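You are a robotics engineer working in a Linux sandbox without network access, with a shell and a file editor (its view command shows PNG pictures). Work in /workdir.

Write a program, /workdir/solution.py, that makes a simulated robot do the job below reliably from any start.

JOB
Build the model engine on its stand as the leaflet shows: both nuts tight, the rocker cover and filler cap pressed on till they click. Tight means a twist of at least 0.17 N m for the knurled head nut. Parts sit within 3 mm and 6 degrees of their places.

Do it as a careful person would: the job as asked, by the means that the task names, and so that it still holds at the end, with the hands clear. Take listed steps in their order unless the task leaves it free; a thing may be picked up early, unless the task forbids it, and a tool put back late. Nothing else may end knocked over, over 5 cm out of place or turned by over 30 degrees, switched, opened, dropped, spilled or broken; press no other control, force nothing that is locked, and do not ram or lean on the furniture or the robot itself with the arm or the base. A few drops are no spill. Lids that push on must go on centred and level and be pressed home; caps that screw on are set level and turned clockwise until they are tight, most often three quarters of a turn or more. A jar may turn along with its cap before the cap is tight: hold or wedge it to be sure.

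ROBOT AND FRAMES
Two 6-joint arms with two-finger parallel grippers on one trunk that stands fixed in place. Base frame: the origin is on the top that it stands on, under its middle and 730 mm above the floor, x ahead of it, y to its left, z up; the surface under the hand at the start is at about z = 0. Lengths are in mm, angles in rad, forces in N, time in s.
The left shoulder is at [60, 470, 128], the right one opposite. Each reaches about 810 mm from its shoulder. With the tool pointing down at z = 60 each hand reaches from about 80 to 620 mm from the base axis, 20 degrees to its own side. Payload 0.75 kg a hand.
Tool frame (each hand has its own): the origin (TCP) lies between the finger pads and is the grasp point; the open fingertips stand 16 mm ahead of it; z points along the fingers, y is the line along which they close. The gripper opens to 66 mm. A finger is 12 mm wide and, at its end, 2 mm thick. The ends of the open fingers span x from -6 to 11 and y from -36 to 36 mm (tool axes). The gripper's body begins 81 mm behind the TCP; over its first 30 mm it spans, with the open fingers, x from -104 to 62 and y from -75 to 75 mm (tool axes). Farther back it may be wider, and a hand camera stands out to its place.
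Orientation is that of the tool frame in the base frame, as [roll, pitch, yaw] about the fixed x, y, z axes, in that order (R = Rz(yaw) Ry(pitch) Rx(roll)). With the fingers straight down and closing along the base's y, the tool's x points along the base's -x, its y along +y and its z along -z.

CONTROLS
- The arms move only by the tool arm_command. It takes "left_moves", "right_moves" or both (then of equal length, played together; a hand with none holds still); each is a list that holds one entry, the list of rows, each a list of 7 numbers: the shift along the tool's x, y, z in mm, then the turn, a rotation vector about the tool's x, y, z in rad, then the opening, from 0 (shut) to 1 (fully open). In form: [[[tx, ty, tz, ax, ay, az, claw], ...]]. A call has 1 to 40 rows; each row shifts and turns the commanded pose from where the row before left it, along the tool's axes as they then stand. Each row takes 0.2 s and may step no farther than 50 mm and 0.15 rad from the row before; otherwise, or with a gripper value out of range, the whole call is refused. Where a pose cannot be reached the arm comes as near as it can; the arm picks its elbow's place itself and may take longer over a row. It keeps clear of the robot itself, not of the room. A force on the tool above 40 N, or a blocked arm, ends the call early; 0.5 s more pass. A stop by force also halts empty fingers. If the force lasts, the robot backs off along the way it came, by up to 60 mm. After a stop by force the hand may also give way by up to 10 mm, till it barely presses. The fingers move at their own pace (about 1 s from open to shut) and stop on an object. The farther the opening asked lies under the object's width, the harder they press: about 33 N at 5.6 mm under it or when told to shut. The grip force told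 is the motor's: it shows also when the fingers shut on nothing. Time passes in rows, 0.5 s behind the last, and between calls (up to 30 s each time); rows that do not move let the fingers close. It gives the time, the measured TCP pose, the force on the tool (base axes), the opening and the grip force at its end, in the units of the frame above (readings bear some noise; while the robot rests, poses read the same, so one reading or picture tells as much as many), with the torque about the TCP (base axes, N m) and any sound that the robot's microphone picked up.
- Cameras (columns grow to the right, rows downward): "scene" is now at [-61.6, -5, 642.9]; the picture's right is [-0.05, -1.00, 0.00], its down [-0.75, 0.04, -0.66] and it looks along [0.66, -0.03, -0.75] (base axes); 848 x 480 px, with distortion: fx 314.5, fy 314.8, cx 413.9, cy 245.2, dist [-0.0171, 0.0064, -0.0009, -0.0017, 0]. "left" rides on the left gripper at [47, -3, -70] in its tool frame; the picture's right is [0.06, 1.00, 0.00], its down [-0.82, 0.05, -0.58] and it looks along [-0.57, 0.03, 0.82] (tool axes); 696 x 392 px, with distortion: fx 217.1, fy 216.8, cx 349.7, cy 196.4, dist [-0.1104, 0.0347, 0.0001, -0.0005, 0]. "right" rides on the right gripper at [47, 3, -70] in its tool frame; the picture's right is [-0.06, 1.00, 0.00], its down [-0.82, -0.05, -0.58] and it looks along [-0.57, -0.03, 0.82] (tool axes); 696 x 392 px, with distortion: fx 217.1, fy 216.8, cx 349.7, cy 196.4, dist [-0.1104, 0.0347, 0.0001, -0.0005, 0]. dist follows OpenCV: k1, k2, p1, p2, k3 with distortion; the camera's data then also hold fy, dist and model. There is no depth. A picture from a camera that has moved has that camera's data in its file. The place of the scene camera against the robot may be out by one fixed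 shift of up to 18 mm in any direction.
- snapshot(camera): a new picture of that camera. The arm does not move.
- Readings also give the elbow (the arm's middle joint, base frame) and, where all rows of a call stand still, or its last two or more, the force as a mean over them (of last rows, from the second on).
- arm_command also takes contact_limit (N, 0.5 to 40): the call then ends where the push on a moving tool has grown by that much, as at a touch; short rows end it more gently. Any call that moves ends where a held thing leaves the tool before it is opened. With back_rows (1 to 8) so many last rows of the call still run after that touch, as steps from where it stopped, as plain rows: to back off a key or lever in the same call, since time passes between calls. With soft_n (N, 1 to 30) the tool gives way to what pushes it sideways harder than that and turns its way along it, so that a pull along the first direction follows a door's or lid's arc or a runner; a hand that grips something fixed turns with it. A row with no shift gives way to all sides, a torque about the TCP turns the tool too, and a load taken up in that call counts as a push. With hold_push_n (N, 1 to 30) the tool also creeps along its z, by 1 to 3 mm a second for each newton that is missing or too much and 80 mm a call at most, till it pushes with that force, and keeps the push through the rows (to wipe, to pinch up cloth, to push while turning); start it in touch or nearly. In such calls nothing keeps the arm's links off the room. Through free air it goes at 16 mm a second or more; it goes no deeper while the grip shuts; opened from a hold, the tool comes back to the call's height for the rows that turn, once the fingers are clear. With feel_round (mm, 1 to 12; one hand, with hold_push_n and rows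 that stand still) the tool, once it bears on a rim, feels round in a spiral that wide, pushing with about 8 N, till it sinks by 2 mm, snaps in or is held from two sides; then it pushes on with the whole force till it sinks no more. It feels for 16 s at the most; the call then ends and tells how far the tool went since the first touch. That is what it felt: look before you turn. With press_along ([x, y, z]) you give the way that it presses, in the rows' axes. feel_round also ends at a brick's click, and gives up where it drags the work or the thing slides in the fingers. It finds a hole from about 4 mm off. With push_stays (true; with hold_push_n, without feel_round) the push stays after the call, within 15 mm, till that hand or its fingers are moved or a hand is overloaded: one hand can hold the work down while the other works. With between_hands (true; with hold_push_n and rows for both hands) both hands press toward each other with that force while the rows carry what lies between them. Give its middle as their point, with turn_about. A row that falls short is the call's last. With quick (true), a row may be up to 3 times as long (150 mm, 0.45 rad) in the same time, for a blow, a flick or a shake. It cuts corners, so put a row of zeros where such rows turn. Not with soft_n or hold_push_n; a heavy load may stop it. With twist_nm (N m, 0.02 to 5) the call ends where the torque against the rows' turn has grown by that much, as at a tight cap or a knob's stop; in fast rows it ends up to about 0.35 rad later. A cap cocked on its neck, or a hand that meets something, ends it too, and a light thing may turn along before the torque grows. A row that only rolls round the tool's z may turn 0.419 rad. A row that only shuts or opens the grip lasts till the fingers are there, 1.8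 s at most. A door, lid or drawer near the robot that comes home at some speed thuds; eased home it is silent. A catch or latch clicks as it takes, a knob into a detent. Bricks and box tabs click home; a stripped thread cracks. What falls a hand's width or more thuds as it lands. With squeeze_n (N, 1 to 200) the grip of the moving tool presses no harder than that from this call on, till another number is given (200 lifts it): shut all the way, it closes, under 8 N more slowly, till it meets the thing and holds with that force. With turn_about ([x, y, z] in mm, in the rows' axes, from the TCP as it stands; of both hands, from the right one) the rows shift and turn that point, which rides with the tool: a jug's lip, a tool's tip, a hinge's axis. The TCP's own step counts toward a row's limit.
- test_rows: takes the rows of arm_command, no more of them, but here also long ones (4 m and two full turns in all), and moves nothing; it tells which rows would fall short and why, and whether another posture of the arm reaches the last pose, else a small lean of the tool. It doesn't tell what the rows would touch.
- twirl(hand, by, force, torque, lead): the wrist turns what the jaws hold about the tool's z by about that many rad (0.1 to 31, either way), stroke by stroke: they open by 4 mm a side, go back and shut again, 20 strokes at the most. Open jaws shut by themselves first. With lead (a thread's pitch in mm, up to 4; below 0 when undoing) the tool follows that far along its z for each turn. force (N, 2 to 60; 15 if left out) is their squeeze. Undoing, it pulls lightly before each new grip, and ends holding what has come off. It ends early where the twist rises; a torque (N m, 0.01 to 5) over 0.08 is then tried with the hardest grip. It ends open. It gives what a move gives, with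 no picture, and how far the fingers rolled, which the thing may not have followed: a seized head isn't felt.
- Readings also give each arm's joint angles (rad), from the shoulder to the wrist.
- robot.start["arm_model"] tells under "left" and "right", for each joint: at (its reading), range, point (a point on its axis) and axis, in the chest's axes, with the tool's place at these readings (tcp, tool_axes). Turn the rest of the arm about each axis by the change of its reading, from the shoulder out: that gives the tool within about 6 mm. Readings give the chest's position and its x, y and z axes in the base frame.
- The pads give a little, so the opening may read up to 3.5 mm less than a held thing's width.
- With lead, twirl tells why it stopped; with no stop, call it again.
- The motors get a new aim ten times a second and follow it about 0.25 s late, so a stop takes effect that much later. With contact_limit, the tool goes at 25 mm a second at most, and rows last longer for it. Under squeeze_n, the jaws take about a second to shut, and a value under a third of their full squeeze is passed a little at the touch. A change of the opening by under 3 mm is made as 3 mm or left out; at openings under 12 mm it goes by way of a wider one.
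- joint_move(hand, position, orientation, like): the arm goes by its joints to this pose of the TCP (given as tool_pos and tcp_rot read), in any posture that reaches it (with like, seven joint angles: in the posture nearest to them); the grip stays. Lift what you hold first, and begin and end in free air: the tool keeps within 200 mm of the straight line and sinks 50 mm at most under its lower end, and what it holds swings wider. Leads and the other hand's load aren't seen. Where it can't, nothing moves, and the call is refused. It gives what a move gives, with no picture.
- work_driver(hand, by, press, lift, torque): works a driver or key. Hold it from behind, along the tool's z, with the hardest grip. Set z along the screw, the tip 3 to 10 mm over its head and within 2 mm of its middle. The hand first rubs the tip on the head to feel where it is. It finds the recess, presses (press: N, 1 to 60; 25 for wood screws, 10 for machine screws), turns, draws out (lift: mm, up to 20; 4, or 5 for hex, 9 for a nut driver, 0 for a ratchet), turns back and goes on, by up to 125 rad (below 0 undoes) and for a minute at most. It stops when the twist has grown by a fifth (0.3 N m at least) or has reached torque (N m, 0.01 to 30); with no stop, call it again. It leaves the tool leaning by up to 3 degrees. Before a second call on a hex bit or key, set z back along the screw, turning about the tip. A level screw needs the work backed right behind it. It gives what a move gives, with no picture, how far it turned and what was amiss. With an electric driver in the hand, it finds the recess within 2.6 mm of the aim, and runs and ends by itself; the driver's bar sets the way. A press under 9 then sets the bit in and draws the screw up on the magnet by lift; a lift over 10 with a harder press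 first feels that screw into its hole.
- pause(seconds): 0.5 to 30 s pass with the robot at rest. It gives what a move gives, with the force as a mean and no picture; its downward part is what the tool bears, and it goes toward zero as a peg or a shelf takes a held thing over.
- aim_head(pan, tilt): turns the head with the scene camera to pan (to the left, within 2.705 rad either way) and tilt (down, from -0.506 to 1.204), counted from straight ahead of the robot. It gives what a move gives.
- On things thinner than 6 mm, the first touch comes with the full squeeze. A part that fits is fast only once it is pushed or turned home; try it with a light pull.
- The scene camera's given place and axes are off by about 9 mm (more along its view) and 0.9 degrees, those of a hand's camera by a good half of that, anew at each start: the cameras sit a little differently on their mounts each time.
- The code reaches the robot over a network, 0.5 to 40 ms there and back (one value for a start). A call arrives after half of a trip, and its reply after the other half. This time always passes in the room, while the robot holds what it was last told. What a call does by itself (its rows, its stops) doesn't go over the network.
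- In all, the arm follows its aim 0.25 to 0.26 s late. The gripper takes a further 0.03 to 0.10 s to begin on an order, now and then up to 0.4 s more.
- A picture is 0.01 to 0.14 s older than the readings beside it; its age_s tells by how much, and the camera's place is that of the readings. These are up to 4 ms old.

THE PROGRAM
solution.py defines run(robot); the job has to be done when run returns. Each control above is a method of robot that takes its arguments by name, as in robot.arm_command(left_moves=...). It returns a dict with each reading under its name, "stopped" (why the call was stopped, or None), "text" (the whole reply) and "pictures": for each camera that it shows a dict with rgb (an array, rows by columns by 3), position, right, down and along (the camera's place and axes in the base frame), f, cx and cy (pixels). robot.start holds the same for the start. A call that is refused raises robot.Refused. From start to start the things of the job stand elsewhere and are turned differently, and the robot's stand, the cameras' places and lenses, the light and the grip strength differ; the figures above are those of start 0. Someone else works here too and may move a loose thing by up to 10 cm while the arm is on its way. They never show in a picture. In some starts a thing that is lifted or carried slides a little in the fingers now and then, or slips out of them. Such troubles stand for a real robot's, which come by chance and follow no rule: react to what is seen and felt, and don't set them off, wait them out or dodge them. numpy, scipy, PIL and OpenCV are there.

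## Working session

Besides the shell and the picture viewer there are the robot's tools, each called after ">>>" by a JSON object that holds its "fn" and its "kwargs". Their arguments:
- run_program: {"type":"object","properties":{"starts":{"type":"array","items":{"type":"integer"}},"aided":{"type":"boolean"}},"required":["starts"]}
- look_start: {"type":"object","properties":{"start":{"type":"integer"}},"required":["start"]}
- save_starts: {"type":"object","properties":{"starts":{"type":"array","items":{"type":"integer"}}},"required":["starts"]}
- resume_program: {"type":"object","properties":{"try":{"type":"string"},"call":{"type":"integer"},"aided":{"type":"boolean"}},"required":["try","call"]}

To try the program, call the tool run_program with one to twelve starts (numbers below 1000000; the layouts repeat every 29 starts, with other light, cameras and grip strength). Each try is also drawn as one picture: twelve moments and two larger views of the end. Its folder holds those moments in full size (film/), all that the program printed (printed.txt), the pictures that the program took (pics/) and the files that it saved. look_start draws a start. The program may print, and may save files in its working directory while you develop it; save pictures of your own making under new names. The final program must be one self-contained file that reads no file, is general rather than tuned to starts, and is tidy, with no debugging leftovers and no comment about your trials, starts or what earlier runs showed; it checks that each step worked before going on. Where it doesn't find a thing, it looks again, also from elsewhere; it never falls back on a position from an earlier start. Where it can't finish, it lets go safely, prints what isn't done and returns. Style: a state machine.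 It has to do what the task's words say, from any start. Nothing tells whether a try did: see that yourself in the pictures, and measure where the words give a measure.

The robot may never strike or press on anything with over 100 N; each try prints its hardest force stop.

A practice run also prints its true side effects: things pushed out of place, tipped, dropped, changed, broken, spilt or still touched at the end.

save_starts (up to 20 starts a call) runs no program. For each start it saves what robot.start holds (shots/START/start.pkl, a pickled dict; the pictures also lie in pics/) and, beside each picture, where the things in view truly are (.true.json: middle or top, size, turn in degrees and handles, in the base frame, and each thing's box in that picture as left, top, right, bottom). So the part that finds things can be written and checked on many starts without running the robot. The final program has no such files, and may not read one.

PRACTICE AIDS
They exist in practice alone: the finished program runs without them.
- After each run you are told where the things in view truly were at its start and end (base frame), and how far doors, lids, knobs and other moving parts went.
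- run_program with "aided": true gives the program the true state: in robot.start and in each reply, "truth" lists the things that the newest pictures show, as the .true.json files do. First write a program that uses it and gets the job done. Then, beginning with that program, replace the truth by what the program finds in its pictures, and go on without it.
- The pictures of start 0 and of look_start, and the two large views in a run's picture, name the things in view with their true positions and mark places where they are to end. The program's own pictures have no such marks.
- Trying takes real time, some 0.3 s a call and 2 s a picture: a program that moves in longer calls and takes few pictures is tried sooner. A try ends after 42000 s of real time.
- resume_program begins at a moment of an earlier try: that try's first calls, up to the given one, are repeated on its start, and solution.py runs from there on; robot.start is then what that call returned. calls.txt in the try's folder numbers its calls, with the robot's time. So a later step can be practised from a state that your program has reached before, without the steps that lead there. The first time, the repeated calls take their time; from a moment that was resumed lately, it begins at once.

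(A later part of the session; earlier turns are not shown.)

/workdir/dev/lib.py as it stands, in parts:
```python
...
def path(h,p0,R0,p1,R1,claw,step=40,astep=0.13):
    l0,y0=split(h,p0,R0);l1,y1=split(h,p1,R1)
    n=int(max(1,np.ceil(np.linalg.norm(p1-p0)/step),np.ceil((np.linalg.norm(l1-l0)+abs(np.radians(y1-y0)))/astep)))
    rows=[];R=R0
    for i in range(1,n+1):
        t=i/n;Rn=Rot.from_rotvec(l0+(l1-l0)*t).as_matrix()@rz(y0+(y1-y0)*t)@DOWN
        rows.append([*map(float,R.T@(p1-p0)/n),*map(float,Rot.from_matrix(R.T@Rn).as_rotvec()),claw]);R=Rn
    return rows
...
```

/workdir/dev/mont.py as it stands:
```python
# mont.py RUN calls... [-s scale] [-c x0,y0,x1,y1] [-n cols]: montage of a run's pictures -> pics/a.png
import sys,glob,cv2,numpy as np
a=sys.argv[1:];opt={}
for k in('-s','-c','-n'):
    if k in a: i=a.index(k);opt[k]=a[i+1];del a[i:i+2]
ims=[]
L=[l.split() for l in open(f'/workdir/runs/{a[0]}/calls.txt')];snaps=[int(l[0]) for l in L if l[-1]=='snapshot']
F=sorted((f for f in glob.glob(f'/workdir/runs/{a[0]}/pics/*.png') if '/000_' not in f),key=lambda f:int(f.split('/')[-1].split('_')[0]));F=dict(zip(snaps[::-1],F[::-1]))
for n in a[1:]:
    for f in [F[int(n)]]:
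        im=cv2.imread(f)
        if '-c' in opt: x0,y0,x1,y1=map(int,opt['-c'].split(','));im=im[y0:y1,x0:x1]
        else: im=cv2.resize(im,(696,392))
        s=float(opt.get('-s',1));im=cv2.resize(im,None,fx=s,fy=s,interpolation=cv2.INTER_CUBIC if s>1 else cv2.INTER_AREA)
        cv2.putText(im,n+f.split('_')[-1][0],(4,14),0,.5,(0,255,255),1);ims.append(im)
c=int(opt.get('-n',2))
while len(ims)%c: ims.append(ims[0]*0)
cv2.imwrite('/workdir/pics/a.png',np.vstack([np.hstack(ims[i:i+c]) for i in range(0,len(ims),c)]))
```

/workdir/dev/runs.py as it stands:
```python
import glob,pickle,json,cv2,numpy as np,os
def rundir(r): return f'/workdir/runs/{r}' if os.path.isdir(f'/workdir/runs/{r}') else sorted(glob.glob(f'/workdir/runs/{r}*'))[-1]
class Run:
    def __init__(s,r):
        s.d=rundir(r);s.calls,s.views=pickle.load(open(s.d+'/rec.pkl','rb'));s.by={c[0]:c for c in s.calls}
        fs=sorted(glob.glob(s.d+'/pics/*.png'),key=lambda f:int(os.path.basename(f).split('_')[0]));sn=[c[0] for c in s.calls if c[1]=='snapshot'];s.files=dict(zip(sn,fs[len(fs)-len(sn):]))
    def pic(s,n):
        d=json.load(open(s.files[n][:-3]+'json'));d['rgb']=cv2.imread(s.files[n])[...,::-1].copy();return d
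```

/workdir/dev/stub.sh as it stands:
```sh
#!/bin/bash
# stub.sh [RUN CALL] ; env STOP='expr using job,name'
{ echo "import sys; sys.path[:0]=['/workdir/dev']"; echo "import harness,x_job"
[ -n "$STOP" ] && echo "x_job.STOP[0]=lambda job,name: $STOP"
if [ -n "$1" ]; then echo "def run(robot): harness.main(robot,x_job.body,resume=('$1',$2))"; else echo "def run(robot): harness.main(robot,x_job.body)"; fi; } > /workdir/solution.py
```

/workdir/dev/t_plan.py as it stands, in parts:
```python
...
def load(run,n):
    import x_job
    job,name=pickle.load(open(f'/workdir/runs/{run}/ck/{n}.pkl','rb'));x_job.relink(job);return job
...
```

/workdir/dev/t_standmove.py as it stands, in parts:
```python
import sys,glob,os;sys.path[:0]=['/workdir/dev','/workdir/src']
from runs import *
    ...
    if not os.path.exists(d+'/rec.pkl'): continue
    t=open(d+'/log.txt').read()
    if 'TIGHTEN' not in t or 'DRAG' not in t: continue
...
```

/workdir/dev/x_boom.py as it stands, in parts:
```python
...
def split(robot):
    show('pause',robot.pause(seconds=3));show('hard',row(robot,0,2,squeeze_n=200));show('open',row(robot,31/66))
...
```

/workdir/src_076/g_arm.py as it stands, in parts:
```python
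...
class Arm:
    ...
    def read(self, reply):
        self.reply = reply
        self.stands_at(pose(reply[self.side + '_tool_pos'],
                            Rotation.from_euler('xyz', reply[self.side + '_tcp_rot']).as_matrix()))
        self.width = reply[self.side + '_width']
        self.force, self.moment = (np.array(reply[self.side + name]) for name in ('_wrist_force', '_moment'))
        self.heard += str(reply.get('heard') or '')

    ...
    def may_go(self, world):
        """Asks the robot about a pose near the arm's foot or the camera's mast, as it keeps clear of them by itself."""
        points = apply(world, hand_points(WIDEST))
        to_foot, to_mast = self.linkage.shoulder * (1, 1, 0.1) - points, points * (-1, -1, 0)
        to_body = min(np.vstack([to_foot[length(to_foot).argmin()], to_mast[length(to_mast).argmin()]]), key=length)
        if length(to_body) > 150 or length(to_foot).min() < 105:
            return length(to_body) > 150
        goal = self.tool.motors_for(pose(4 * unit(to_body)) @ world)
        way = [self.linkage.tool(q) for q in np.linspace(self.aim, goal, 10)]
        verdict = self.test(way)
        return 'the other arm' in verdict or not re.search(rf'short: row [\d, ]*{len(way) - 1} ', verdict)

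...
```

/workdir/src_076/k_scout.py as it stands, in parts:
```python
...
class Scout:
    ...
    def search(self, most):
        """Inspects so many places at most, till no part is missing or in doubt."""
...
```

View /workdir/pics/ends076.png

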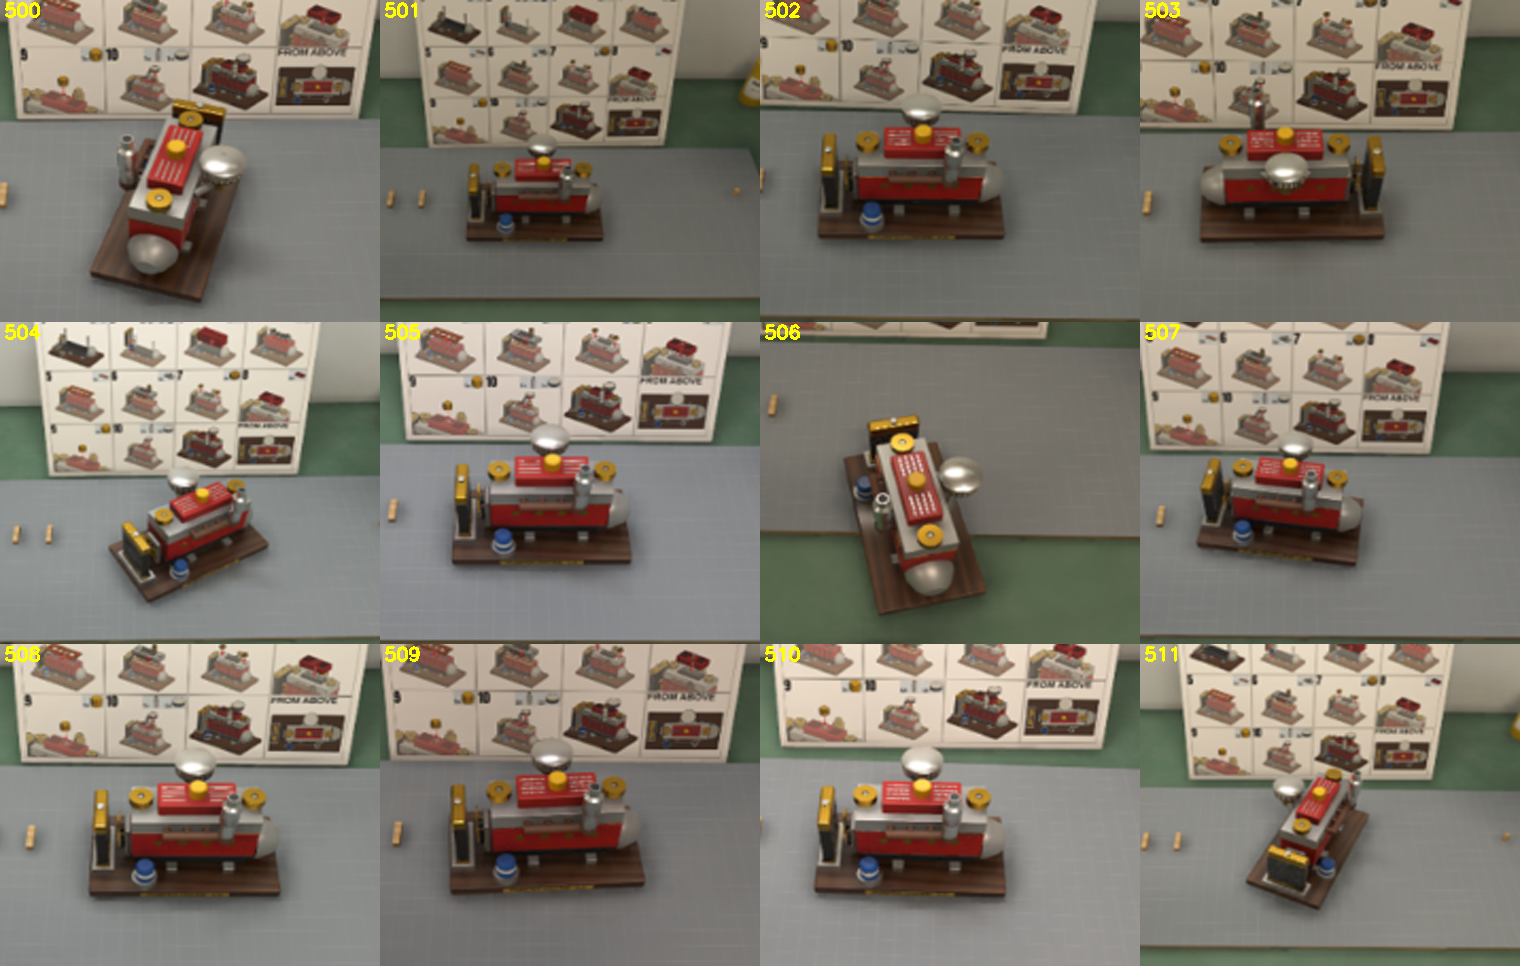

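>>> {"fn": "run_program", "kwargs": {"starts": [517,518,519,520,521,522,523,524,525,526,527,528], "aided": false}}

```text
start 517: the program ran to its end; ended at 1153 s after 994 calls; force stops 0; side effects: none; picture: runs/077_start517/film.png
truly, at the start (base frame, mm): engine display stand middle [300.0, -32.0, 70.0], turned 128.0 degrees; model engine block middle [475.0, 137.0, 30.0], turned 94.0 degrees; model piston middle [481.0, 236.0, 21.0], turned -15.0 degrees; model piston middle [485.0, 320.0, 21.0], turned -22.0 degrees; model piston middle [375.0, 285.0, 21.0], turned 40.0 degrees; model piston middle [306.0, 317.0, 21.0], turned -97.0 degrees; model head gasket middle [392.0, 165.0, 19.0], turned -90.0 degrees; model cylinder head middle [461.0, -252.0, 28.0], turned -90.0 degrees; model air cleaner middle [228.0, -331.0, 18.0], turned 44.0 degrees; model exhaust stack middle [333.0, -376.0, 39.0], turned -180.0 degrees; model radiator core middle [452.0, 283.0, 54.0], turned -90.0 degrees; model oil filter middle [206.0, 179.0, 26.0], turned 82.0 degrees; knurled head nut middle [311.0, -247.0, 16.0], turned 93.0 degrees; knurled head nut middle [424.0, -352.0, 16.0], turned -4.0 degrees; model rocker cover middle [378.0, -265.0, 21.0], turned -91.0 degrees; model filler cap middle [405.0, -437.0, 10.0], turned -4.0 degrees
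truly, at the end (base frame, mm): engine display stand middle [294.0, -34.0, 70.0], turned 131.0 degrees; model engine block middle [289.0, -28.0, 74.0], turned 131.0 degrees; model piston middle [281.0, -19.0, 75.0], turned -49.0 degrees; model piston middle [265.0, 0.0, 82.0], turned -68.0 degrees; model piston middle [297.0, -38.0, 76.0], turned 5.0 degrees; model piston middle [314.0, -56.0, 82.0], turned -116.0 degrees; model head gasket middle [289.0, -28.0, 96.0], turned -48.0 degrees; model cylinder head middle [286.0, -31.0, 116.0], turned 131.0 degrees; model air cleaner middle [256.0, -58.0, 134.0], turned 54.0 degrees; model exhaust stack middle [299.0, 18.0, 143.0], turned -138.0 degrees; model radiator core middle [353.0, -101.0, 70.0], turned -49.0 degrees; model oil filter middle [355.0, -39.0, 42.0], turned -174.0 degrees; knurled head nut middle [326.0, -70.0, 124.0], turned 102.0 degrees; knurled head nut middle [252.0, 14.0, 124.0], turned 39.0 degrees; model rocker cover middle [289.0, -28.0, 129.0], turned -49.0 degrees; model filler cap middle [289.0, -28.0, 141.0], turned 137.0 degrees
The engine is built.

start 518: the program ran to its end; ended at 1083 s after 938 calls; force stops 0; side effects: none; picture: runs/077_start518/film.png
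truly, at the start (base frame, mm): engine display stand middle [349.0, -21.0, 70.0], turned -91.0 degrees; model engine block middle [470.0, 180.0, 30.0], turned -91.0 degrees; model piston middle [269.0, 207.0, 21.0], turned -42.0 degrees; model piston middle [243.0, 38.0, 21.0], turned -80.0 degrees; model piston middle [235.0, -3.0, 21.0], turned 83.0 degrees; model piston middle [244.0, 80.0, 21.0], turned 17.0 degrees; model head gasket middle [385.0, 182.0, 19.0], turned -91.0 degrees; model cylinder head middle [443.0, -237.0, 28.0], turned -91.0 degrees; model air cleaner middle [301.0, -319.0, 18.0], turned -41.0 degrees; model exhaust stack middle [430.0, -329.0, 39.0], turned -24.0 degrees; model radiator core middle [448.0, 298.0, 54.0], turned -91.0 degrees; model oil filter middle [333.0, 334.0, 26.0], turned -57.0 degrees; knurled head nut middle [299.0, -444.0, 7.0], turned 114.0 degrees; knurled head nut middle [243.0, -346.0, 16.0], turned 168.0 degrees; model rocker cover middle [222.0, -68.0, 21.0], turned 163.0 degrees; model filler cap middle [309.0, -374.0, 16.0], turned -176.0 degrees
truly, at the end (base frame, mm): engine display stand middle [351.0, -19.0, 70.0], turned -91.0 degrees; model engine block middle [352.0, -27.0, 74.0], turned 89.0 degrees; model head gasket middle [351.0, -27.0, 96.0], turned -91.0 degrees; model cylinder head middle [355.0, -27.0, 116.0], turned -91.0 degrees; model air cleaner middle [395.0, -27.0, 134.0], turned -57.0 degrees; model exhaust stack middle [313.0, -54.0, 143.0], turned 4.0 degrees; model radiator core middle [352.0, 69.0, 70.0], turned -91.0 degrees; model oil filter middle [310.0, 24.0, 42.0], turned -180.0 degrees; knurled head nut middle [350.0, -83.0, 124.0], turned 108.0 degrees; knurled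 head nut middle [352.0, 29.0, 124.0], turned -169.0 degrees; model rocker cover middle [351.0, -27.0, 129.0], turned 89.0 degrees; model filler cap middle [351.0, -27.0, 141.0], turned -176.0 degrees; silicone tub middle [647.0, 443.0, 50.0], turned -76.0 degrees; yellow resin bottle middle [677.0, -477.0, 63.0], turned -98.0 degrees; teal resin bottle middle [647.0, -572.0, 63.0], turned -118.0 degrees; engine project board middle [349.0, -29.0, 12.0], turned -91.0 degrees
The engine is built.

start 519: the program ran to its end; ended at 1057 s after 839 calls; force stops 0; side effects: none; picture: runs/077_start519/film.png
truly, at the start (base frame, mm): engine display stand middle [362.0, -39.0, 70.0], turned -90.0 degrees; model engine block middle [463.0, 96.0, 30.0], turned 86.0 degrees; model piston middle [507.0, 300.0, 21.0], turned -83.0 degrees; model piston middle [303.0, 182.0, 21.0], turned -160.0 degrees; model piston middle [243.0, 259.0, 21.0], turned -155.0 degrees; model piston middle [462.0, 225.0, 21.0], turned 145.0 degrees; model head gasket middle [392.0, 165.0, 19.0], turned -90.0 degrees; model cylinder head middle [461.0, -252.0, 28.0], turned -90.0 degrees; model air cleaner middle [271.0, -227.0, 18.0], turned 59.0 degrees; model exhaust stack middle [437.0, -425.0, 39.0], turned -2.0 degrees; model radiator core middle [452.0, 283.0, 54.0], turned -90.0 degrees; model oil filter middle [210.0, 171.0, 26.0], turned 34.0 degrees; knurled head nut middle [260.0, 116.0, 16.0], turned -149.0 degrees; knurled head nut middle [248.0, 3.0, 16.0], turned -48.0 degrees; model rocker cover middle [216.0, -343.0, 21.0], turned -48.0 degrees; model filler cap middle [373.0, -238.0, 16.0], turned 26.0 degrees
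truly, at the end (base frame, mm): engine display stand middle [363.0, -44.0, 70.0], turned -91.0 degrees; model engine block middle [363.0, -53.0, 74.0], turned 89.0 degrees; model head gasket middle [363.0, -53.0, 96.0], turned -91.0 degrees; model cylinder head middle [366.0, -52.0, 116.0], turned -91.0 degrees; model air cleaner middle [407.0, -52.0, 134.0], turned 29.0 degrees; model exhaust stack middle [324.0, -79.0, 143.0], turned 31.0 degrees; model radiator core middle [364.0, 45.0, 70.0], turned -91.0 degrees; model oil filter middle [322.0, 0.0, 42.0], turned -58.0 degrees; knurled head nut middle [362.0, -108.0, 124.0], turned 169.0 degrees; knurled head nut middle [364.0, 4.0, 124.0], turned -82.0 degrees; model rocker cover middle [363.0, -52.0, 129.0], turned 90.0 degrees; model filler cap middle [363.0, -52.0, 141.0], turned 41.0 degrees; silicone tub middle [647.0, 443.0, 50.0], turned -76.0 degrees; yellow resin bottle middle [677.0, -477.0, 63.0], turned -98.0 degrees; teal resin bottle middle [647.0, -572.0, 63.0], turned -118.0 degrees; engine project board middle [362.0, -47.0, 12.0], turned -90.0 degrees
The engine is built.

start 520: the program ran to its end; ended at 1159 s after 1127 calls; force stops 0; side effects: none; picture: runs/077_start520/film.png
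truly, at the start (base frame, mm): engine display stand middle [352.0, -41.0, 70.0], turned -91.0 degrees; model engine block middle [469.0, 162.0, 30.0], turned -91.0 degrees; model piston middle [262.0, 198.0, 21.0], turned 138.0 degrees; model piston middle [202.0, 81.0, 21.0], turned 127.0 degrees; model piston middle [239.0, 138.0, 21.0], turned 31.0 degrees; model piston middle [271.0, 321.0, 21.0], turned -174.0 degrees; model head gasket middle [384.0, 162.0, 19.0], turned -91.0 degrees; model cylinder head middle [449.0, -255.0, 28.0], turned -91.0 degrees; model air cleaner middle [248.0, -34.0, 18.0], turned 9.0 degrees; model exhaust stack middle [498.0, -386.0, 39.0], turned -120.0 degrees; model radiator core middle [445.0, 280.0, 54.0], turned -91.0 degrees; model oil filter middle [258.0, 63.0, 26.0], turned -97.0 degrees; knurled head nut middle [230.0, -391.0, 16.0], turned 25.0 degrees; knurled head nut middle [394.0, -428.0, 16.0], turned -147.0 degrees; model rocker cover middle [205.0, -311.0, 21.0], turned -135.0 degrees; model filler cap middle [230.0, 18.0, 16.0], turned -104.0 degrees
truly, at the end (base frame, mm): engine display stand middle [350.0, -42.0, 70.0], turned -92.0 degrees; model engine block middle [351.0, -49.0, 74.0], turned 88.0 degrees; model head gasket middle [350.0, -50.0, 96.0], turned -92.0 degrees; model cylinder head middle [354.0, -51.0, 116.0], turned -92.0 degrees; model air cleaner middle [394.0, -52.0, 134.0], turned 7.0 degrees; model exhaust stack middle [311.0, -77.0, 143.0], turned -155.0 degrees; model radiator core middle [354.0, 47.0, 70.0], turned -92.0 degrees; model oil filter middle [310.0, 4.0, 42.0], turned -145.0 degrees; knurled head nut middle [352.0, 6.0, 124.0], turned 103.0 degrees; knurled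 head nut middle [348.0, -106.0, 124.0], turned 176.0 degrees; model rocker cover middle [350.0, -50.0, 129.0], turned -92.0 degrees; model filler cap middle [350.0, -50.0, 141.0], turned -165.0 degrees; silicone tub middle [647.0, 443.0, 50.0], turned -76.0 degrees; engine project board middle [352.0, -49.0, 12.0], turned -91.0 degrees; yellow resin bottle middle [677.0, -477.0, 63.0], turned -98.0 degrees; teal resin bottle middle [647.0, -572.0, 63.0], turned -118.0 degrees
Setback: the piston would not go onto its seat
The engine is built.

start 521: the program ran to its end; ended at 1098 s after 909 calls; force stops 0; side effects: none; picture: runs/077_start521/film.png
truly, at the start (base frame, mm): engine display stand middle [266.0, -49.0, 70.0], turned 56.0 degrees; model engine block middle [462.0, 157.0, 30.0], turned -89.0 degrees; model piston middle [281.0, 311.0, 21.0], turned -34.0 degrees; model piston middle [379.0, 349.0, 12.0], turned 155.0 degrees; model piston middle [229.0, 344.0, 10.0], turned -171.0 degrees; model piston middle [267.0, 137.0, 21.0], turned 104.0 degrees; model head gasket middle [377.0, 155.0, 19.0], turned -89.0 degrees; model cylinder head middle [456.0, -260.0, 28.0], turned -89.0 degrees; model air cleaner middle [488.0, -399.0, 18.0], turned 178.0 degrees; model exhaust stack middle [300.0, -286.0, 39.0], turned 177.0 degrees; model radiator core middle [434.0, 275.0, 54.0], turned -89.0 degrees; model oil filter middle [234.0, 182.0, 26.0], turned 9.0 degrees; knurled head nut middle [301.0, -406.0, 16.0], turned 41.0 degrees; knurled head nut middle [352.0, -361.0, 16.0], turned -129.0 degrees; model rocker cover middle [355.0, -238.0, 21.0], turned -89.0 degrees; model filler cap middle [394.0, -429.0, 16.0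], turned -24.0 degrees
truly, at the end (base frame, mm): engine display stand middle [271.0, -52.0, 70.0], turned 53.0 degrees; model engine block middle [277.0, -45.0, 74.0], turned 53.0 degrees; model piston middle [284.0, -35.0, 75.0], turned -71.0 degrees; model piston middle [269.0, -55.0, 75.0], turned 90.0 degrees; model piston middle [254.0, -75.0, 82.0], turned 37.0 degrees; model piston middle [299.0, -15.0, 83.0], turned 67.0 degrees; model head gasket middle [276.0, -46.0, 96.0], turned -127.0 degrees; model cylinder head middle [273.0, -44.0, 116.0], turned 52.0 degrees; model air cleaner middle [241.0, -19.0, 134.0], turned -67.0 degrees; model exhaust stack middle [323.0, -47.0, 143.0], turned -159.0 degrees; model radiator core middle [217.0, -122.0, 70.0], turned -127.0 degrees; model oil filter middle [278.0, -112.0, 42.0], turned 69.0 degrees; knurled head nut middle [242.0, -90.0, 124.0], turned 58.0 degrees; knurled head nut middle [310.0, -1.0, 124.0], turned -82.0 degrees; model rocker cover middle [276.0, -46.0, 129.0], turned -127.0 degrees; model filler cap middle [276.0, -46.0, 141.0], turned 29.0 degrees
Setback: stopped in row 6 (right hand): the held thing left the tool; the commanded pose is now the measured one
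The engine is built.

start 522: the program ran to its end; ended at 1011 s after 945 calls; force stops 0; side effects: none; picture: runs/077_start522/film.png
truly, at the start (base frame, mm): engine display stand middle [251.0, -35.0, 70.0], turned 23.0 degrees; model engine block middle [455.0, 153.0, 30.0], turned -90.0 degrees; model piston middle [228.0, 156.0, 21.0], turned -90.0 degrees; model piston middle [249.0, 97.0, 21.0], turned 94.0 degrees; model piston middle [537.0, 340.0, 12.0], turned -63.0 degrees; model piston middle [295.0, 154.0, 21.0], turned 113.0 degrees; model head gasket middle [370.0, 153.0, 19.0], turned -90.0 degrees; model cylinder head middle [439.0, -264.0, 28.0], turned -90.0 degrees; model air cleaner middle [488.0, -399.0, 18.0], turned -121.0 degrees; model exhaust stack middle [334.0, -250.0, 39.0], turned -57.0 degrees; model radiator core middle [430.0, 271.0, 54.0], turned -90.0 degrees; model oil filter middle [199.0, 209.0, 26.0], turned 88.0 degrees; knurled head nut middle [214.0, -359.0, 16.0], turned 41.0 degrees; knurled head nut middle [317.0, -192.0, 16.0], turned -154.0 degrees; model rocker cover middle [300.0, -396.0, 21.0], turned 31.0 degrees; model filler cap middle [253.0, -299.0, 16.0], turned 89.0 degrees
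truly, at the end (base frame, mm): engine display stand middle [256.0, -43.0, 70.0], turned 18.0 degrees; model engine block middle [263.0, -42.0, 74.0], turned 18.0 degrees; model piston middle [299.0, -30.0, 82.0], turned -161.0 degrees; model piston middle [275.0, -38.0, 75.0], turned 54.0 degrees; model piston middle [227.0, -53.0, 82.0], turned 106.0 degrees; model piston middle [251.0, -45.0, 76.0], turned 163.0 degrees; model head gasket middle [263.0, -41.0, 96.0], turned -162.0 degrees; model cylinder head middle [263.0, -37.0, 116.0], turned 18.0 degrees; model air cleaner middle [251.0, 1.0, 134.0], turned -96.0 degrees; model exhaust stack middle [302.0, -68.0, 143.0], turned -37.0 degrees; model radiator core middle [171.0, -71.0, 70.0], turned 18.0 degrees; model oil filter middle [227.0, -97.0, 42.0], turned 132.0 degrees; knurled head nut middle [210.0, -58.0, 124.0], turned 68.0 degrees; knurled head nut middle [317.0, -24.0, 124.0], turned -178.0 degrees; model rocker cover middle [264.0, -41.0, 129.0], turned 18.0 degrees; model filler cap middle [264.0, -41.0, 141.0], turned 123.0 degrees
The engine is built.

start 523: the program ran to its end; ended at 1136 s after 980 calls; force stops 0; side effects: none; picture: runs/077_start523/film.png
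truly, at the start (base frame, mm): engine display stand middle [362.0, -39.0, 70.0], turned -90.0 degrees; model engine block middle [477.0, 165.0, 30.0], turned -90.0 degrees; model piston middle [538.0, 208.0, 12.0], turned 149.0 degrees; model piston middle [246.0, 354.0, 10.0], turned 3.0 degrees; model piston middle [462.0, 353.0, 10.0], turned 179.0 degrees; model piston middle [206.0, 103.0, 21.0], turned -42.0 degrees; model head gasket middle [392.0, 165.0, 19.0], turned -90.0 degrees; model cylinder head middle [461.0, -252.0, 28.0], turned -90.0 degrees; model air cleaner middle [353.0, -255.0, 18.0], turned 146.0 degrees; model exhaust stack middle [335.0, -387.0, 39.0], turned -18.0 degrees; model radiator core middle [452.0, 283.0, 54.0], turned -90.0 degrees; model oil filter middle [288.0, 197.0, 26.0], turned 82.0 degrees; knurled head nut middle [242.0, -359.0, 16.0], turned 175.0 degrees; knurled head nut middle [380.0, -359.0, 16.0], turned -161.0 degrees; model rocker cover middle [234.0, -62.0, 21.0], turned -122.0 degrees; model filler cap middle [500.0, -445.0, 7.0], turned -148.0 degrees
truly, at the end (base frame, mm): engine display stand middle [378.0, -48.0, 70.0], turned -98.0 degrees; model engine block middle [376.0, -56.0, 74.0], turned -98.0 degrees; model head gasket middle [377.0, -56.0, 96.0], turned -98.0 degrees; model cylinder head middle [380.0, -56.0, 116.0], turned -98.0 degrees; model air cleaner middle [420.0, -61.0, 134.0], turned 124.0 degrees; model exhaust stack middle [335.0, -78.0, 143.0], turned 35.0 degrees; model radiator core middle [389.0, 40.0, 70.0], turned -98.0 degrees; model oil filter middle [342.0, 1.0, 42.0], turned -59.0 degrees; knurled head nut middle [384.0, 0.0, 124.0], turned -172.0 degrees; knurled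 head nut middle [369.0, -111.0, 124.0], turned -132.0 degrees; model rocker cover middle [376.0, -55.0, 129.0], turned -98.0 degrees; model filler cap middle [376.0, -55.0, 141.0], turned 174.0 degrees; silicone tub middle [647.0, 443.0, 50.0], turned -76.0 degrees; yellow resin bottle middle [677.0, -477.0, 63.0], turned -98.0 degrees; engine project board middle [362.0, -47.0, 12.0], turned -90.0 degrees; teal resin bottle middle [647.0, -572.0, 63.0], turned -118.0 degrees
The engine is built.

start 524: the program ran to its end; ended at 1193 s after 1269 calls; force stops 0; side effects: none; picture: runs/077_start524/film.png
truly, at the start (base frame, mm): engine display stand middle [261.0, -163.0, 69.0], turned -6.0 degrees; model engine block middle [477.0, 165.0, 30.0], turned -90.0 degrees; model piston middle [207.0, 18.0, 21.0], turned 165.0 degrees; model piston middle [232.0, -45.0, 21.0], turned -72.0 degrees; model piston middle [223.0, 285.0, 21.0], turned -176.0 degrees; model piston middle [271.0, 306.0, 21.0], turned 178.0 degrees; model head gasket middle [392.0, 165.0, 19.0], turned -90.0 degrees; model cylinder head middle [461.0, -252.0, 28.0], turned -90.0 degrees; model air cleaner middle [295.0, -361.0, 18.0], turned 63.0 degrees; model exhaust stack middle [387.0, -274.0, 39.0], turned 19.0 degrees; model radiator core middle [452.0, 283.0, 54.0], turned -90.0 degrees; model oil filter middle [264.0, 108.0, 26.0], turned 72.0 degrees; knurled head nut middle [396.0, -458.0, 7.0], turned -106.0 degrees; knurled head nut middle [336.0, -281.0, 16.0], turned 149.0 degrees; model rocker cover middle [210.0, -301.0, 21.0], turned -17.0 degrees; model filler cap middle [470.0, -378.0, 16.0], turned 121.0 degrees
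truly, at the end (base frame, mm): engine display stand middle [239.0, -128.0, 69.0], turned -30.0 degrees; model engine block middle [246.0, -132.0, 73.0], turned -30.0 degrees; model head gasket middle [245.0, -133.0, 95.0], turned 150.0 degrees; model cylinder head middle [246.0, -129.0, 115.0], turned -30.0 degrees; model air cleaner middle [267.0, -95.0, 133.0], turned 109.0 degrees; model exhaust stack middle [249.0, -180.0, 142.0], turned 62.0 degrees; model radiator core middle [162.0, -84.0, 67.0], turned -30.0 degrees; model oil filter middle [180.0, -143.0, 40.0], turned 90.0 degrees; knurled head nut middle [294.0, -160.0, 124.0], turned -169.0 degrees; knurled head nut middle [197.0, -104.0, 122.0], turned -170.0 degrees; model rocker cover middle [244.0, -133.0, 128.0], turned 150.0 degrees; model filler cap middle [244.0, -133.0, 140.0], turned 137.0 degrees; silicone tub middle [647.0, 443.0, 50.0], turned -76.0 degrees; yellow resin bottle middle [677.0, -477.0, 63.0], turned -98.0 degrees; teal resin bottle middle [647.0, -572.0, 63.0], turned -118.0 degrees; engine project board middle [362.0, -47.0, 12.0], turned -90.0 degrees
The engine is built.

start 525: the program ran to its end; ended at 1107 s after 865 calls; force stops 0; side effects: none; picture: runs/077_start525/film.png
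truly, at the start (base frame, mm): engine display stand middle [369.0, 9.0, 70.0], turned -172.0 degrees; model engine block middle [469.0, 160.0, 30.0], turned -90.0 degrees; model piston middle [245.0, 139.0, 21.0], turned 84.0 degrees; model piston middle [267.0, 264.0, 21.0], turned 144.0 degrees; model piston middle [509.0, 283.0, 21.0], turned -93.0 degrees; model piston middle [424.0, 352.0, 12.0], turned 82.0 degrees; model head gasket middle [384.0, 160.0, 19.0], turned -90.0 degrees; model cylinder head middle [454.0, -257.0, 28.0], turned -90.0 degrees; model air cleaner middle [271.0, -395.0, 18.0], turned -105.0 degrees; model exhaust stack middle [257.0, -315.0, 39.0], turned 117.0 degrees; model radiator core middle [444.0, 278.0, 54.0], turned -90.0 degrees; model oil filter middle [379.0, 352.0, 17.0], turned 121.0 degrees; knurled head nut middle [432.0, -418.0, 16.0], turned 9.0 degrees; knurled head nut middle [374.0, -169.0, 16.0], turned -173.0 degrees; model rocker cover middle [201.0, -320.0, 21.0], turned 103.0 degrees; model filler cap middle [211.0, -40.0, 16.0], turned -85.0 degrees
truly, at the end (base frame, mm): engine display stand middle [352.0, -37.0, 70.0], turned 171.0 degrees; model engine block middle [344.0, -35.0, 74.0], turned 170.0 degrees; model piston middle [307.0, -29.0, 82.0], turned 136.0 degrees; model piston middle [332.0, -34.0, 75.0], turned 155.0 degrees; model piston middle [381.0, -41.0, 82.0], turned -99.0 degrees; model piston middle [357.0, -37.0, 75.0], turned 43.0 degrees; model head gasket middle [343.0, -35.0, 96.0], turned -10.0 degrees; model cylinder head middle [342.0, -39.0, 116.0], turned 170.0 degrees; model air cleaner middle [336.0, -79.0, 134.0], turned -33.0 degrees; model exhaust stack middle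 [322.0, 6.0, 143.0], turned 153.0 degrees; model radiator core middle [439.0, -51.0, 70.0], turned -9.0 degrees; model oil filter middle [402.0, -3.0, 42.0], turned 83.0 degrees; knurled head nut middle [288.0, -26.0, 124.0], turned 65.0 degrees; knurled head nut middle [399.0, -45.0, 124.0], turned 170.0 degrees; model rocker cover middle [343.0, -36.0, 129.0], turned 171.0 degrees; model filler cap middle [343.0, -36.0, 141.0], turned 131.0 degrees
The engine is built.

start 526: the program ran to its end; ended at 1167 s after 1104 calls; force stops 0; side effects: none; picture: runs/077_start526/film.png
truly, at the start (base frame, mm): engine display stand middle [352.0, -36.0, 70.0], turned -89.0 degrees; model engine block middle [462.0, 103.0, 30.0], turned -102.0 degrees; model piston middle [540.0, 292.0, 12.0], turned -35.0 degrees; model piston middle [202.0, -86.0, 21.0], turned 20.0 degrees; model piston middle [259.0, 329.0, 21.0], turned -45.0 degrees; model piston middle [505.0, 253.0, 21.0], turned 89.0 degrees; model head gasket middle [380.0, 168.0, 19.0], turned -89.0 degrees; model cylinder head middle [453.0, -248.0, 28.0], turned -89.0 degrees; model air cleaner middle [425.0, -430.0, 16.0], turned 118.0 degrees; model exhaust stack middle [296.0, -247.0, 39.0], turned -60.0 degrees; model radiator core middle [438.0, 286.0, 54.0], turned -89.0 degrees; model oil filter middle [206.0, 268.0, 26.0], turned 94.0 degrees; knurled head nut middle [225.0, 2.0, 16.0], turned 129.0 degrees; knurled head nut middle [204.0, 80.0, 16.0], turned -25.0 degrees; model rocker cover middle [205.0, -304.0, 21.0], turned 104.0 degrees; model filler cap middle [358.0, -244.0, 16.0], turned -55.0 degrees
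truly, at the end (base frame, mm): engine display stand middle [350.0, -35.0, 70.0], turned -89.0 degrees; model engine block middle [350.0, -44.0, 74.0], turned -89.0 degrees; model head gasket middle [350.0, -44.0, 96.0], turned -89.0 degrees; model cylinder head middle [354.0, -43.0, 116.0], turned -89.0 degrees; model air cleaner middle [394.0, -43.0, 134.0], turned -141.0 degrees; model exhaust stack middle [313.0, -72.0, 143.0], turned -48.0 degrees; model radiator core middle [350.0, 53.0, 70.0], turned -89.0 degrees; model oil filter middle [308.0, 8.0, 42.0], turned -10.0 degrees; knurled head nut middle [351.0, -99.0, 124.0], turned 46.0 degrees; knurled head nut middle [350.0, 13.0, 124.0], turned -112.0 degrees; model rocker cover middle [351.0, -43.0, 129.0], turned 91.0 degrees; model filler cap middle [351.0, -43.0, 141.0], turned -39.0 degrees; silicone tub middle [647.0, 443.0, 50.0], turned -76.0 degrees; yellow resin bottle middle [677.0, -477.0, 63.0], turned -98.0 degrees; teal resin bottle middle [647.0, -572.0, 63.0], turned -118.0 degrees; engine project board middle [352.0, -44.0, 12.0], turned -89.0 degrees
Setback: the rocker cover is out of reach
The engine is built.

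start 527: the program ran to its end; ended at 1175 s after 1170 calls; force stops 0; side effects: none; picture: runs/077_start527/film.png
truly, at the start (base frame, mm): engine display stand middle [259.0, -91.0, 69.0], turned -170.0 degrees; model engine block middle [433.0, -74.0, 30.0], turned 77.0 degrees; model piston middle [517.0, 294.0, 21.0], turned -101.0 degrees; model piston middle [374.0, 61.0, 21.0], turned -173.0 degrees; model piston middle [235.0, 20.0, 21.0], turned -78.0 degrees; model piston middle [243.0, 217.0, 21.0], turned 91.0 degrees; model head gasket middle [392.0, 165.0, 19.0], turned -90.0 degrees; model cylinder head middle [461.0, -252.0, 28.0], turned -90.0 degrees; model air cleaner middle [265.0, -386.0, 18.0], turned -114.0 degrees; model exhaust stack middle [382.0, -416.0, 39.0], turned -176.0 degrees; model radiator core middle [452.0, 283.0, 54.0], turned -90.0 degrees; model oil filter middle [302.0, 279.0, 26.0], turned 116.0 degrees; knurled head nut middle [247.0, 140.0, 16.0], turned -87.0 degrees; knurled head nut middle [517.0, -371.0, 16.0], turned 173.0 degrees; model rocker cover middle [269.0, -221.0, 21.0], turned 137.0 degrees; model filler cap middle [223.0, -332.0, 16.0], turned 22.0 degrees
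truly, at the end (base frame, mm): engine display stand middle [252.0, -74.0, 68.0], turned -180.0 degrees; model engine block middle [245.0, -74.0, 73.0], turned 1.0 degrees; model head gasket middle [243.0, -74.0, 95.0], turned -179.0 degrees; model cylinder head middle [243.0, -78.0, 115.0], turned -179.0 degrees; model air cleaner middle [244.0, -118.0, 133.0], turned -39.0 degrees; model exhaust stack middle [215.0, -36.0, 141.0], turned -84.0 degrees; model radiator core middle [341.0, -74.0, 70.0], turned 0.0 degrees; model oil filter middle [296.0, -33.0, 41.0], turned 87.0 degrees; knurled head nut middle [299.0, -74.0, 123.0], turned -93.0 degrees; knurled head nut middle [187.0, -74.0, 122.0], turned 106.0 degrees; model rocker cover middle [243.0, -74.0, 128.0], turned 1.0 degrees; model filler cap middle [243.0, -74.0, 139.0], turned 42.0 degrees; yellow resin bottle middle [677.0, -477.0, 63.0], turned -98.0 degrees; silicone tub middle [647.0, 443.0, 50.0], turned -76.0 degrees; engine project board middle [362.0, -47.0, 12.0], turned -90.0 degrees; teal resin bottle middle [647.0, -572.0, 63.0], turned -118.0 degrees
Setback: the filler cap would not go onto its seat
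The engine is built.

start 528: the program ran to its end; ended at 1281 s after 1459 calls; force stops 0; side effects: none; picture: runs/077_start528/film.png
truly, at the start (base frame, mm): engine display stand middle [334.0, -77.0, 70.0], turned -161.0 degrees; model engine block middle [477.0, 165.0, 30.0], turned -90.0 degrees; model piston middle [299.0, 362.0, 10.0], turned -180.0 degrees; model piston middle [552.0, 320.0, 10.0], turned -92.0 degrees; model piston middle [226.0, 147.0, 21.0], turned 66.0 degrees; model piston middle [321.0, 77.0, 21.0], turned -141.0 degrees; model head gasket middle [392.0, 165.0, 19.0], turned -90.0 degrees; model cylinder head middle [461.0, -252.0, 28.0], turned -90.0 degrees; model air cleaner middle [353.0, -308.0, 18.0], turned 86.0 degrees; model exhaust stack middle [222.0, -313.0, 39.0], turned 44.0 degrees; model radiator core middle [452.0, 283.0, 54.0], turned -90.0 degrees; model oil filter middle [228.0, 214.0, 26.0], turned 6.0 degrees; knurled head nut middle [270.0, -232.0, 16.0], turned 149.0 degrees; knurled head nut middle [418.0, -409.0, 16.0], turned -89.0 degrees; model rocker cover middle [308.0, -404.0, 21.0], turned -69.0 degrees; model filler cap middle [252.0, -396.0, 16.0], turned 131.0 degrees
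truly, at the end (base frame, mm): engine display stand middle [315.0, -58.0, 70.0], turned -180.0 degrees; model engine block middle [307.0, -59.0, 74.0], turned 0.0 degrees; model piston middle [295.0, -59.0, 75.0], turned -44.0 degrees; model piston middle [270.0, -59.0, 82.0], turned -90.0 degrees; model piston middle [345.0, -58.0, 82.0], turned 111.0 degrees; model piston middle [320.0, -59.0, 75.0], turned -138.0 degrees; model head gasket middle [307.0, -57.0, 96.0], turned -180.0 degrees; model cylinder head middle [307.0, -61.0, 116.0], turned -180.0 degrees; model air cleaner middle [308.0, -101.0, 134.0], turned 165.0 degrees; model exhaust stack middle [279.0, -20.0, 143.0], turned 75.0 degrees; model radiator core middle [404.0, -57.0, 70.0], turned -180.0 degrees; model oil filter middle [358.0, -16.0, 42.0], turned -9.0 degrees; knurled head nut middle [363.0, -58.0, 124.0], turned 147.0 degrees; knurled head nut middle [251.0, -58.0, 124.0], turned 9.0 degrees; model rocker cover middle [307.0, -58.0, 129.0], turned 0.0 degrees; model filler cap middle [307.0, -58.0, 141.0], turned -169.0 degrees
Setback: stopped in row 23 (left hand): the held thing left the tool; the commanded pose is now the measured one
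The engine is built.
```

```bash
cd /workdir; python3 - <<'E'
import itertools
L=[l.split() for l in open('/workdir/runs/077_start526/calls.txt')]
out=[]
for k,g in itertools.groupby(L,key=lambda l:l[-1]):
    g=list(g)
    if (k=='test_rows' and len(g)>3) or k in('pause','aim_head'): out.append(f'{g[0][0]}@{g[0][1]}:{k[:4]}x{len(g)}')
print(' '.join(out))
import glob,json,numpy as np
snaps=[int(l[0]) for l in L if l[-1]=='snapshot']
F=sorted((f for f in glob.glob('/workdir/runs/077_start526/pics/*.json') if '/000_' not in f),key=lambda f:int(f.split('/')[-1].split('_')[0]));F=dict(zip(snaps[::-1],F[::-1]))
print(' '.join(f"{n}{F[n].split('_')[-1][0]}{np.round(json.load(open(F[n]))['position']).astype(int).tolist()}".replace(' ','') for n in snaps[-66:-28]))
E
```

```text
3@4.6:aim_x1 111@196.1:testx4 196@293.4:testx51 564@630.1:testx62 727@802.3:testx53 895@1009.0:testx58 954@1016.9:aim_x1 956@1018.0:testx7
822r[379,-140,230] 829r[379,-142,230] 836r[379,-141,229] 843r[380,-141,229] 850r[379,-140,229] 857r[379,-141,228] 865r[380,-141,228] 873r[378,-139,227] 882r[379,-141,226] 894r[365,-145,252] 955s[-74,0,629] 964r[203,-353,150] 966r[207,-351,125] 968r[209,-351,107] 971r[211,-351,99] 973r[210,-352,135] 974s[-74,0,629] 976r[348,-91,241] 978r[347,-89,227] 980r[343,-87,219] 982r[346,-88,218] 989r[346,-89,207] 992r[346,-90,252] 994r[317,-263,152] 996r[317,-264,126] 998r[317,-265,108] 1001r[317,-264,99] 1003r[316,-265,134] 1004s[-74,0,629] 1006r[319,-74,260] 1008r[316,-74,242] 1010r[313,-71,236] 1012r[315,-72,235] 1014r[318,-74,235] 1022r[316,-75,224] 1025r[316,-75,268] 1027r[256,-271,190] 1029r[256,-270,164]
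```

```bash
cd /workdir && cat > dev/t_tests.py <<'E'
# test_rows verdicts while planning a part
import sys,glob,os,re,collections;sys.path[:0]=['/workdir/dev','/workdir/src']
from runs import *
for d in sorted(glob.glob('/workdir/runs/06[4-9]_start*')):
    if not os.path.exists(d+'/rec.pkl'): continue
    t=open(d+'/log.txt').read()
    if 'TIGHTEN' not in t: continue
    calls,_=pickle.load(open(d+'/rec.pkl','rb'));L=t.split('\n')
    st=[(int(l.split()[1][1:-1]),' '.join(l.split()[4:6]),i) for i,l in enumerate(L) if l.startswith('==')]
    for (a,s,i),(b,_,j) in zip(st,st[1:]):
        if s.startswith('CHOOSE'):
            T=[c[3]['text'] for c in calls if a<c[0]<=b and c[1]=='test_rows']
            bad=[x for x in T if 'the other arm' not in x and re.search(r'short: row [\d, ]*9 ',x)]
            if len(bad)>0.5*len(T) and T: print(os.path.basename(d),int(d.split('start')[-1][:3])%29,a,s,len(T),len(bad),L[j+1][:75]);last=bad
print(collections.Counter(re.sub(r'[\d.]+','#',x)[:330] for x in last).most_common(2))
E
python3 dev/t_tests.py | tail -24
```

```text
Traceback (most recent call last):
  File "/workdir/dev/t_tests.py", line 15, in <module>
    print(collections.Counter(re.sub(r'[\d.]+','#',x)[:330] for x in last).most_common(2))
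                                                                     ^^^^
NameError: name 'last' is not defined. Did you mean: 'list'?
```

```bash
cd /workdir && sed -i 's/if len(bad)>0.5\*len(T) and T:/if bad and ("rocker" in s or len(bad)>0.25*len(T)):/' dev/t_tests.py && python3 dev/t_tests.py | tail -14; python3 dev/mont.py 077_start526 894 955 964 971 -n 2 -s 0.75; grep -h "ADOPT rocker" runs/065_start46[6-8]/log.txt | cut -c1-150; grep -h "move rocker" runs/065_start46[6-8]/log.txt
```

```text
064_start455 20 869 CHOOSE exhaust 25 7    move exhaust stack right cost 5.6 mounts False lean [46, 45] goal [ 293.
065_start462 27 540 CHOOSE nut 17 5    move nut right cost 1.3 mounts True lean [10, 10] goal [351.9   7.7 122.
065_start467 3 721 CHOOSE rocker 7 2    move rocker cover right cost 1.8 mounts True lean [3, 0] goal [345.  -37
069_start476 12 427 CHOOSE oil 4 2    move oil filter right cost 1.9 mounts True lean [10, 10] goal [322.8   8
069_start484 20 884 CHOOSE exhaust 22 7    move exhaust stack right cost 5.4 mounts False lean [45, 45] goal [ 293.
069_start485 21 612 CHOOSE nut 22 7    move nut right cost 0.7 mounts True lean [0, 0] goal [301.  -84.7 122. ]
[("right hand would fall short: row # (row #: the arm would meet the robot's body; short by # mm and # rad; no clear posture reaches the last pose from here; it does with the tool turned by [-#, #, #] rad about the base axes)", 3), ("right hand would fall short: row # (row #: the arm would meet the robot's body; short by # mm and # rad; no clear posture reaches the last pose from here; it does with the tool turned by [-#, #, -#] rad about the base axes)", 2)]
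  ADOPT rocker cover 0.66 True me [ 210.5 -315.8   15.7] z7.2 y-18.5 T6.9 | true [210.0, -301.0, 21.0] [9.0, 33.0] y-17.0 T0
  ADOPT rocker cover 0.70 True me [ 203.7 -324.    15.5] z7.0 y-77.0 T5.3 | true [201.0, -320.0, 21.0] [9.0, 33.0] y103.0 T0
  ADOPT rocker cover 0.64 True me [ 202.  -301.4   16.8] z8.3 y105.4 T0.9 | true [204.0, -304.0, 21.0] [9.0, 33.0] y104.0 T0
   move rocker cover right cost 1.0 mounts True lean [1, 2] goal [ 245.3 -108.5  115.7] T2
   move rocker cover right cost 1.8 mounts True lean [3, 0] goal [345.  -37.4 117.2] T0
   move rocker cover right cost 1.0 mounts True lean [3, 1] goal [348.5 -39.4 117. ] T1
```

View /workdir/pics/a.png

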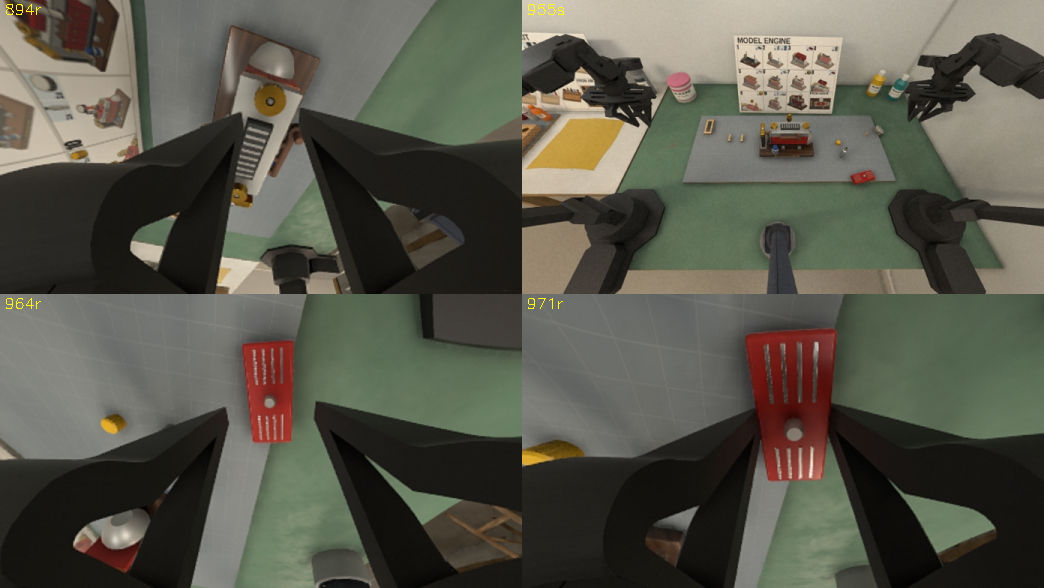

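```bash
cd /workdir && cmp solution.py sol_076.py && cat > solution.py <<'E'
def run(robot):
    print(robot.start['text'][:700])
    r = robot.pause(seconds=0.5)
    print({k: v for k, v in r.items() if 'joint' in k or 'tool_pos' in k})
E
```

```text
(no output)
```

>>> {"fn": "resume_program", "kwargs": {"try": "077_start526", "call": 895}}

```text
start 526: the program ran to its end; ended at 1010 s after 1 calls; force stops 0; side effects: none; picture: runs/078_start526/film.png
truly, at the start (base frame, mm): engine display stand middle [352.0, -36.0, 70.0], turned -89.0 degrees; model engine block middle [462.0, 103.0, 30.0], turned -102.0 degrees; model piston middle [540.0, 292.0, 12.0], turned -35.0 degrees; model piston middle [202.0, -86.0, 21.0], turned 20.0 degrees; model piston middle [259.0, 329.0, 21.0], turned -45.0 degrees; model piston middle [505.0, 253.0, 21.0], turned 89.0 degrees; model head gasket middle [380.0, 168.0, 19.0], turned -89.0 degrees; model cylinder head middle [453.0, -248.0, 28.0], turned -89.0 degrees; model air cleaner middle [425.0, -430.0, 16.0], turned 118.0 degrees; model exhaust stack middle [296.0, -247.0, 39.0], turned -60.0 degrees; model radiator core middle [438.0, 286.0, 54.0], turned -89.0 degrees; model oil filter middle [206.0, 268.0, 26.0], turned 94.0 degrees; knurled head nut middle [225.0, 2.0, 16.0], turned 129.0 degrees; knurled head nut middle [204.0, 80.0, 16.0], turned -25.0 degrees; model rocker cover middle [205.0, -304.0, 21.0], turned 104.0 degrees; model filler cap middle [358.0, -244.0, 16.0], turned -55.0 degrees
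truly, at the end (base frame, mm): engine display stand middle [350.0, -36.0, 70.0], turned -89.0 degrees; model engine block middle [350.0, -44.0, 74.0], turned -89.0 degrees; model piston middle [349.0, -7.0, 82.0], turned -170.0 degrees; model piston middle [350.0, -82.0, 82.0], turned 20.0 degrees; model piston middle [350.0, -56.0, 75.0], turned -46.0 degrees; model piston middle [350.0, -32.0, 75.0], turned 75.0 degrees; model head gasket middle [350.0, -44.0, 96.0], turned -89.0 degrees; model cylinder head middle [354.0, -43.0, 116.0], turned -89.0 degrees; model air cleaner middle [425.0, -431.0, 16.0], turned 116.0 degrees; model exhaust stack middle [296.0, -247.0, 39.0], turned -60.0 degrees; model radiator core middle [349.0, 53.0, 70.0], turned -89.0 degrees; model oil filter middle [308.0, 8.0, 42.0], turned -10.0 degrees; knurled head nut middle [351.0, -100.0, 124.0], turned 46.0 degrees; knurled head nut middle [350.0, 12.0, 124.0], turned -112.0 degrees; model rocker cover middle [205.0, -304.0, 21.0], turned 104.0 degrees; model filler cap middle [358.0, -244.0, 16.0], turned -55.0 degrees
every row is in reach
{'left_tool_pos': [273.6, 374.3, 228.8], 'left_joint angles': [0.431, -0.443, 0.0, 2.002, -0.012, 1.539, 0.389], 'right_tool_pos': [352.2, -100.4, 181.1], 'right_joint angles': [0.904, 0.407, 0.0, 1.161, -0.007, 1.587, -1.03]}
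```

```bash
cd /workdir && cp sol_076.py solution.py
```

```text
(no output)
```

```bash
cd /workdir && STOP="job.setbacks>=4" dev/stub.sh && cat solution.py
```

```text
import sys; sys.path[:0]=['/workdir/dev']
import harness,x_job
x_job.STOP[0]=lambda job,name: job.setbacks>=4
def run(robot): harness.main(robot,x_job.body)
```

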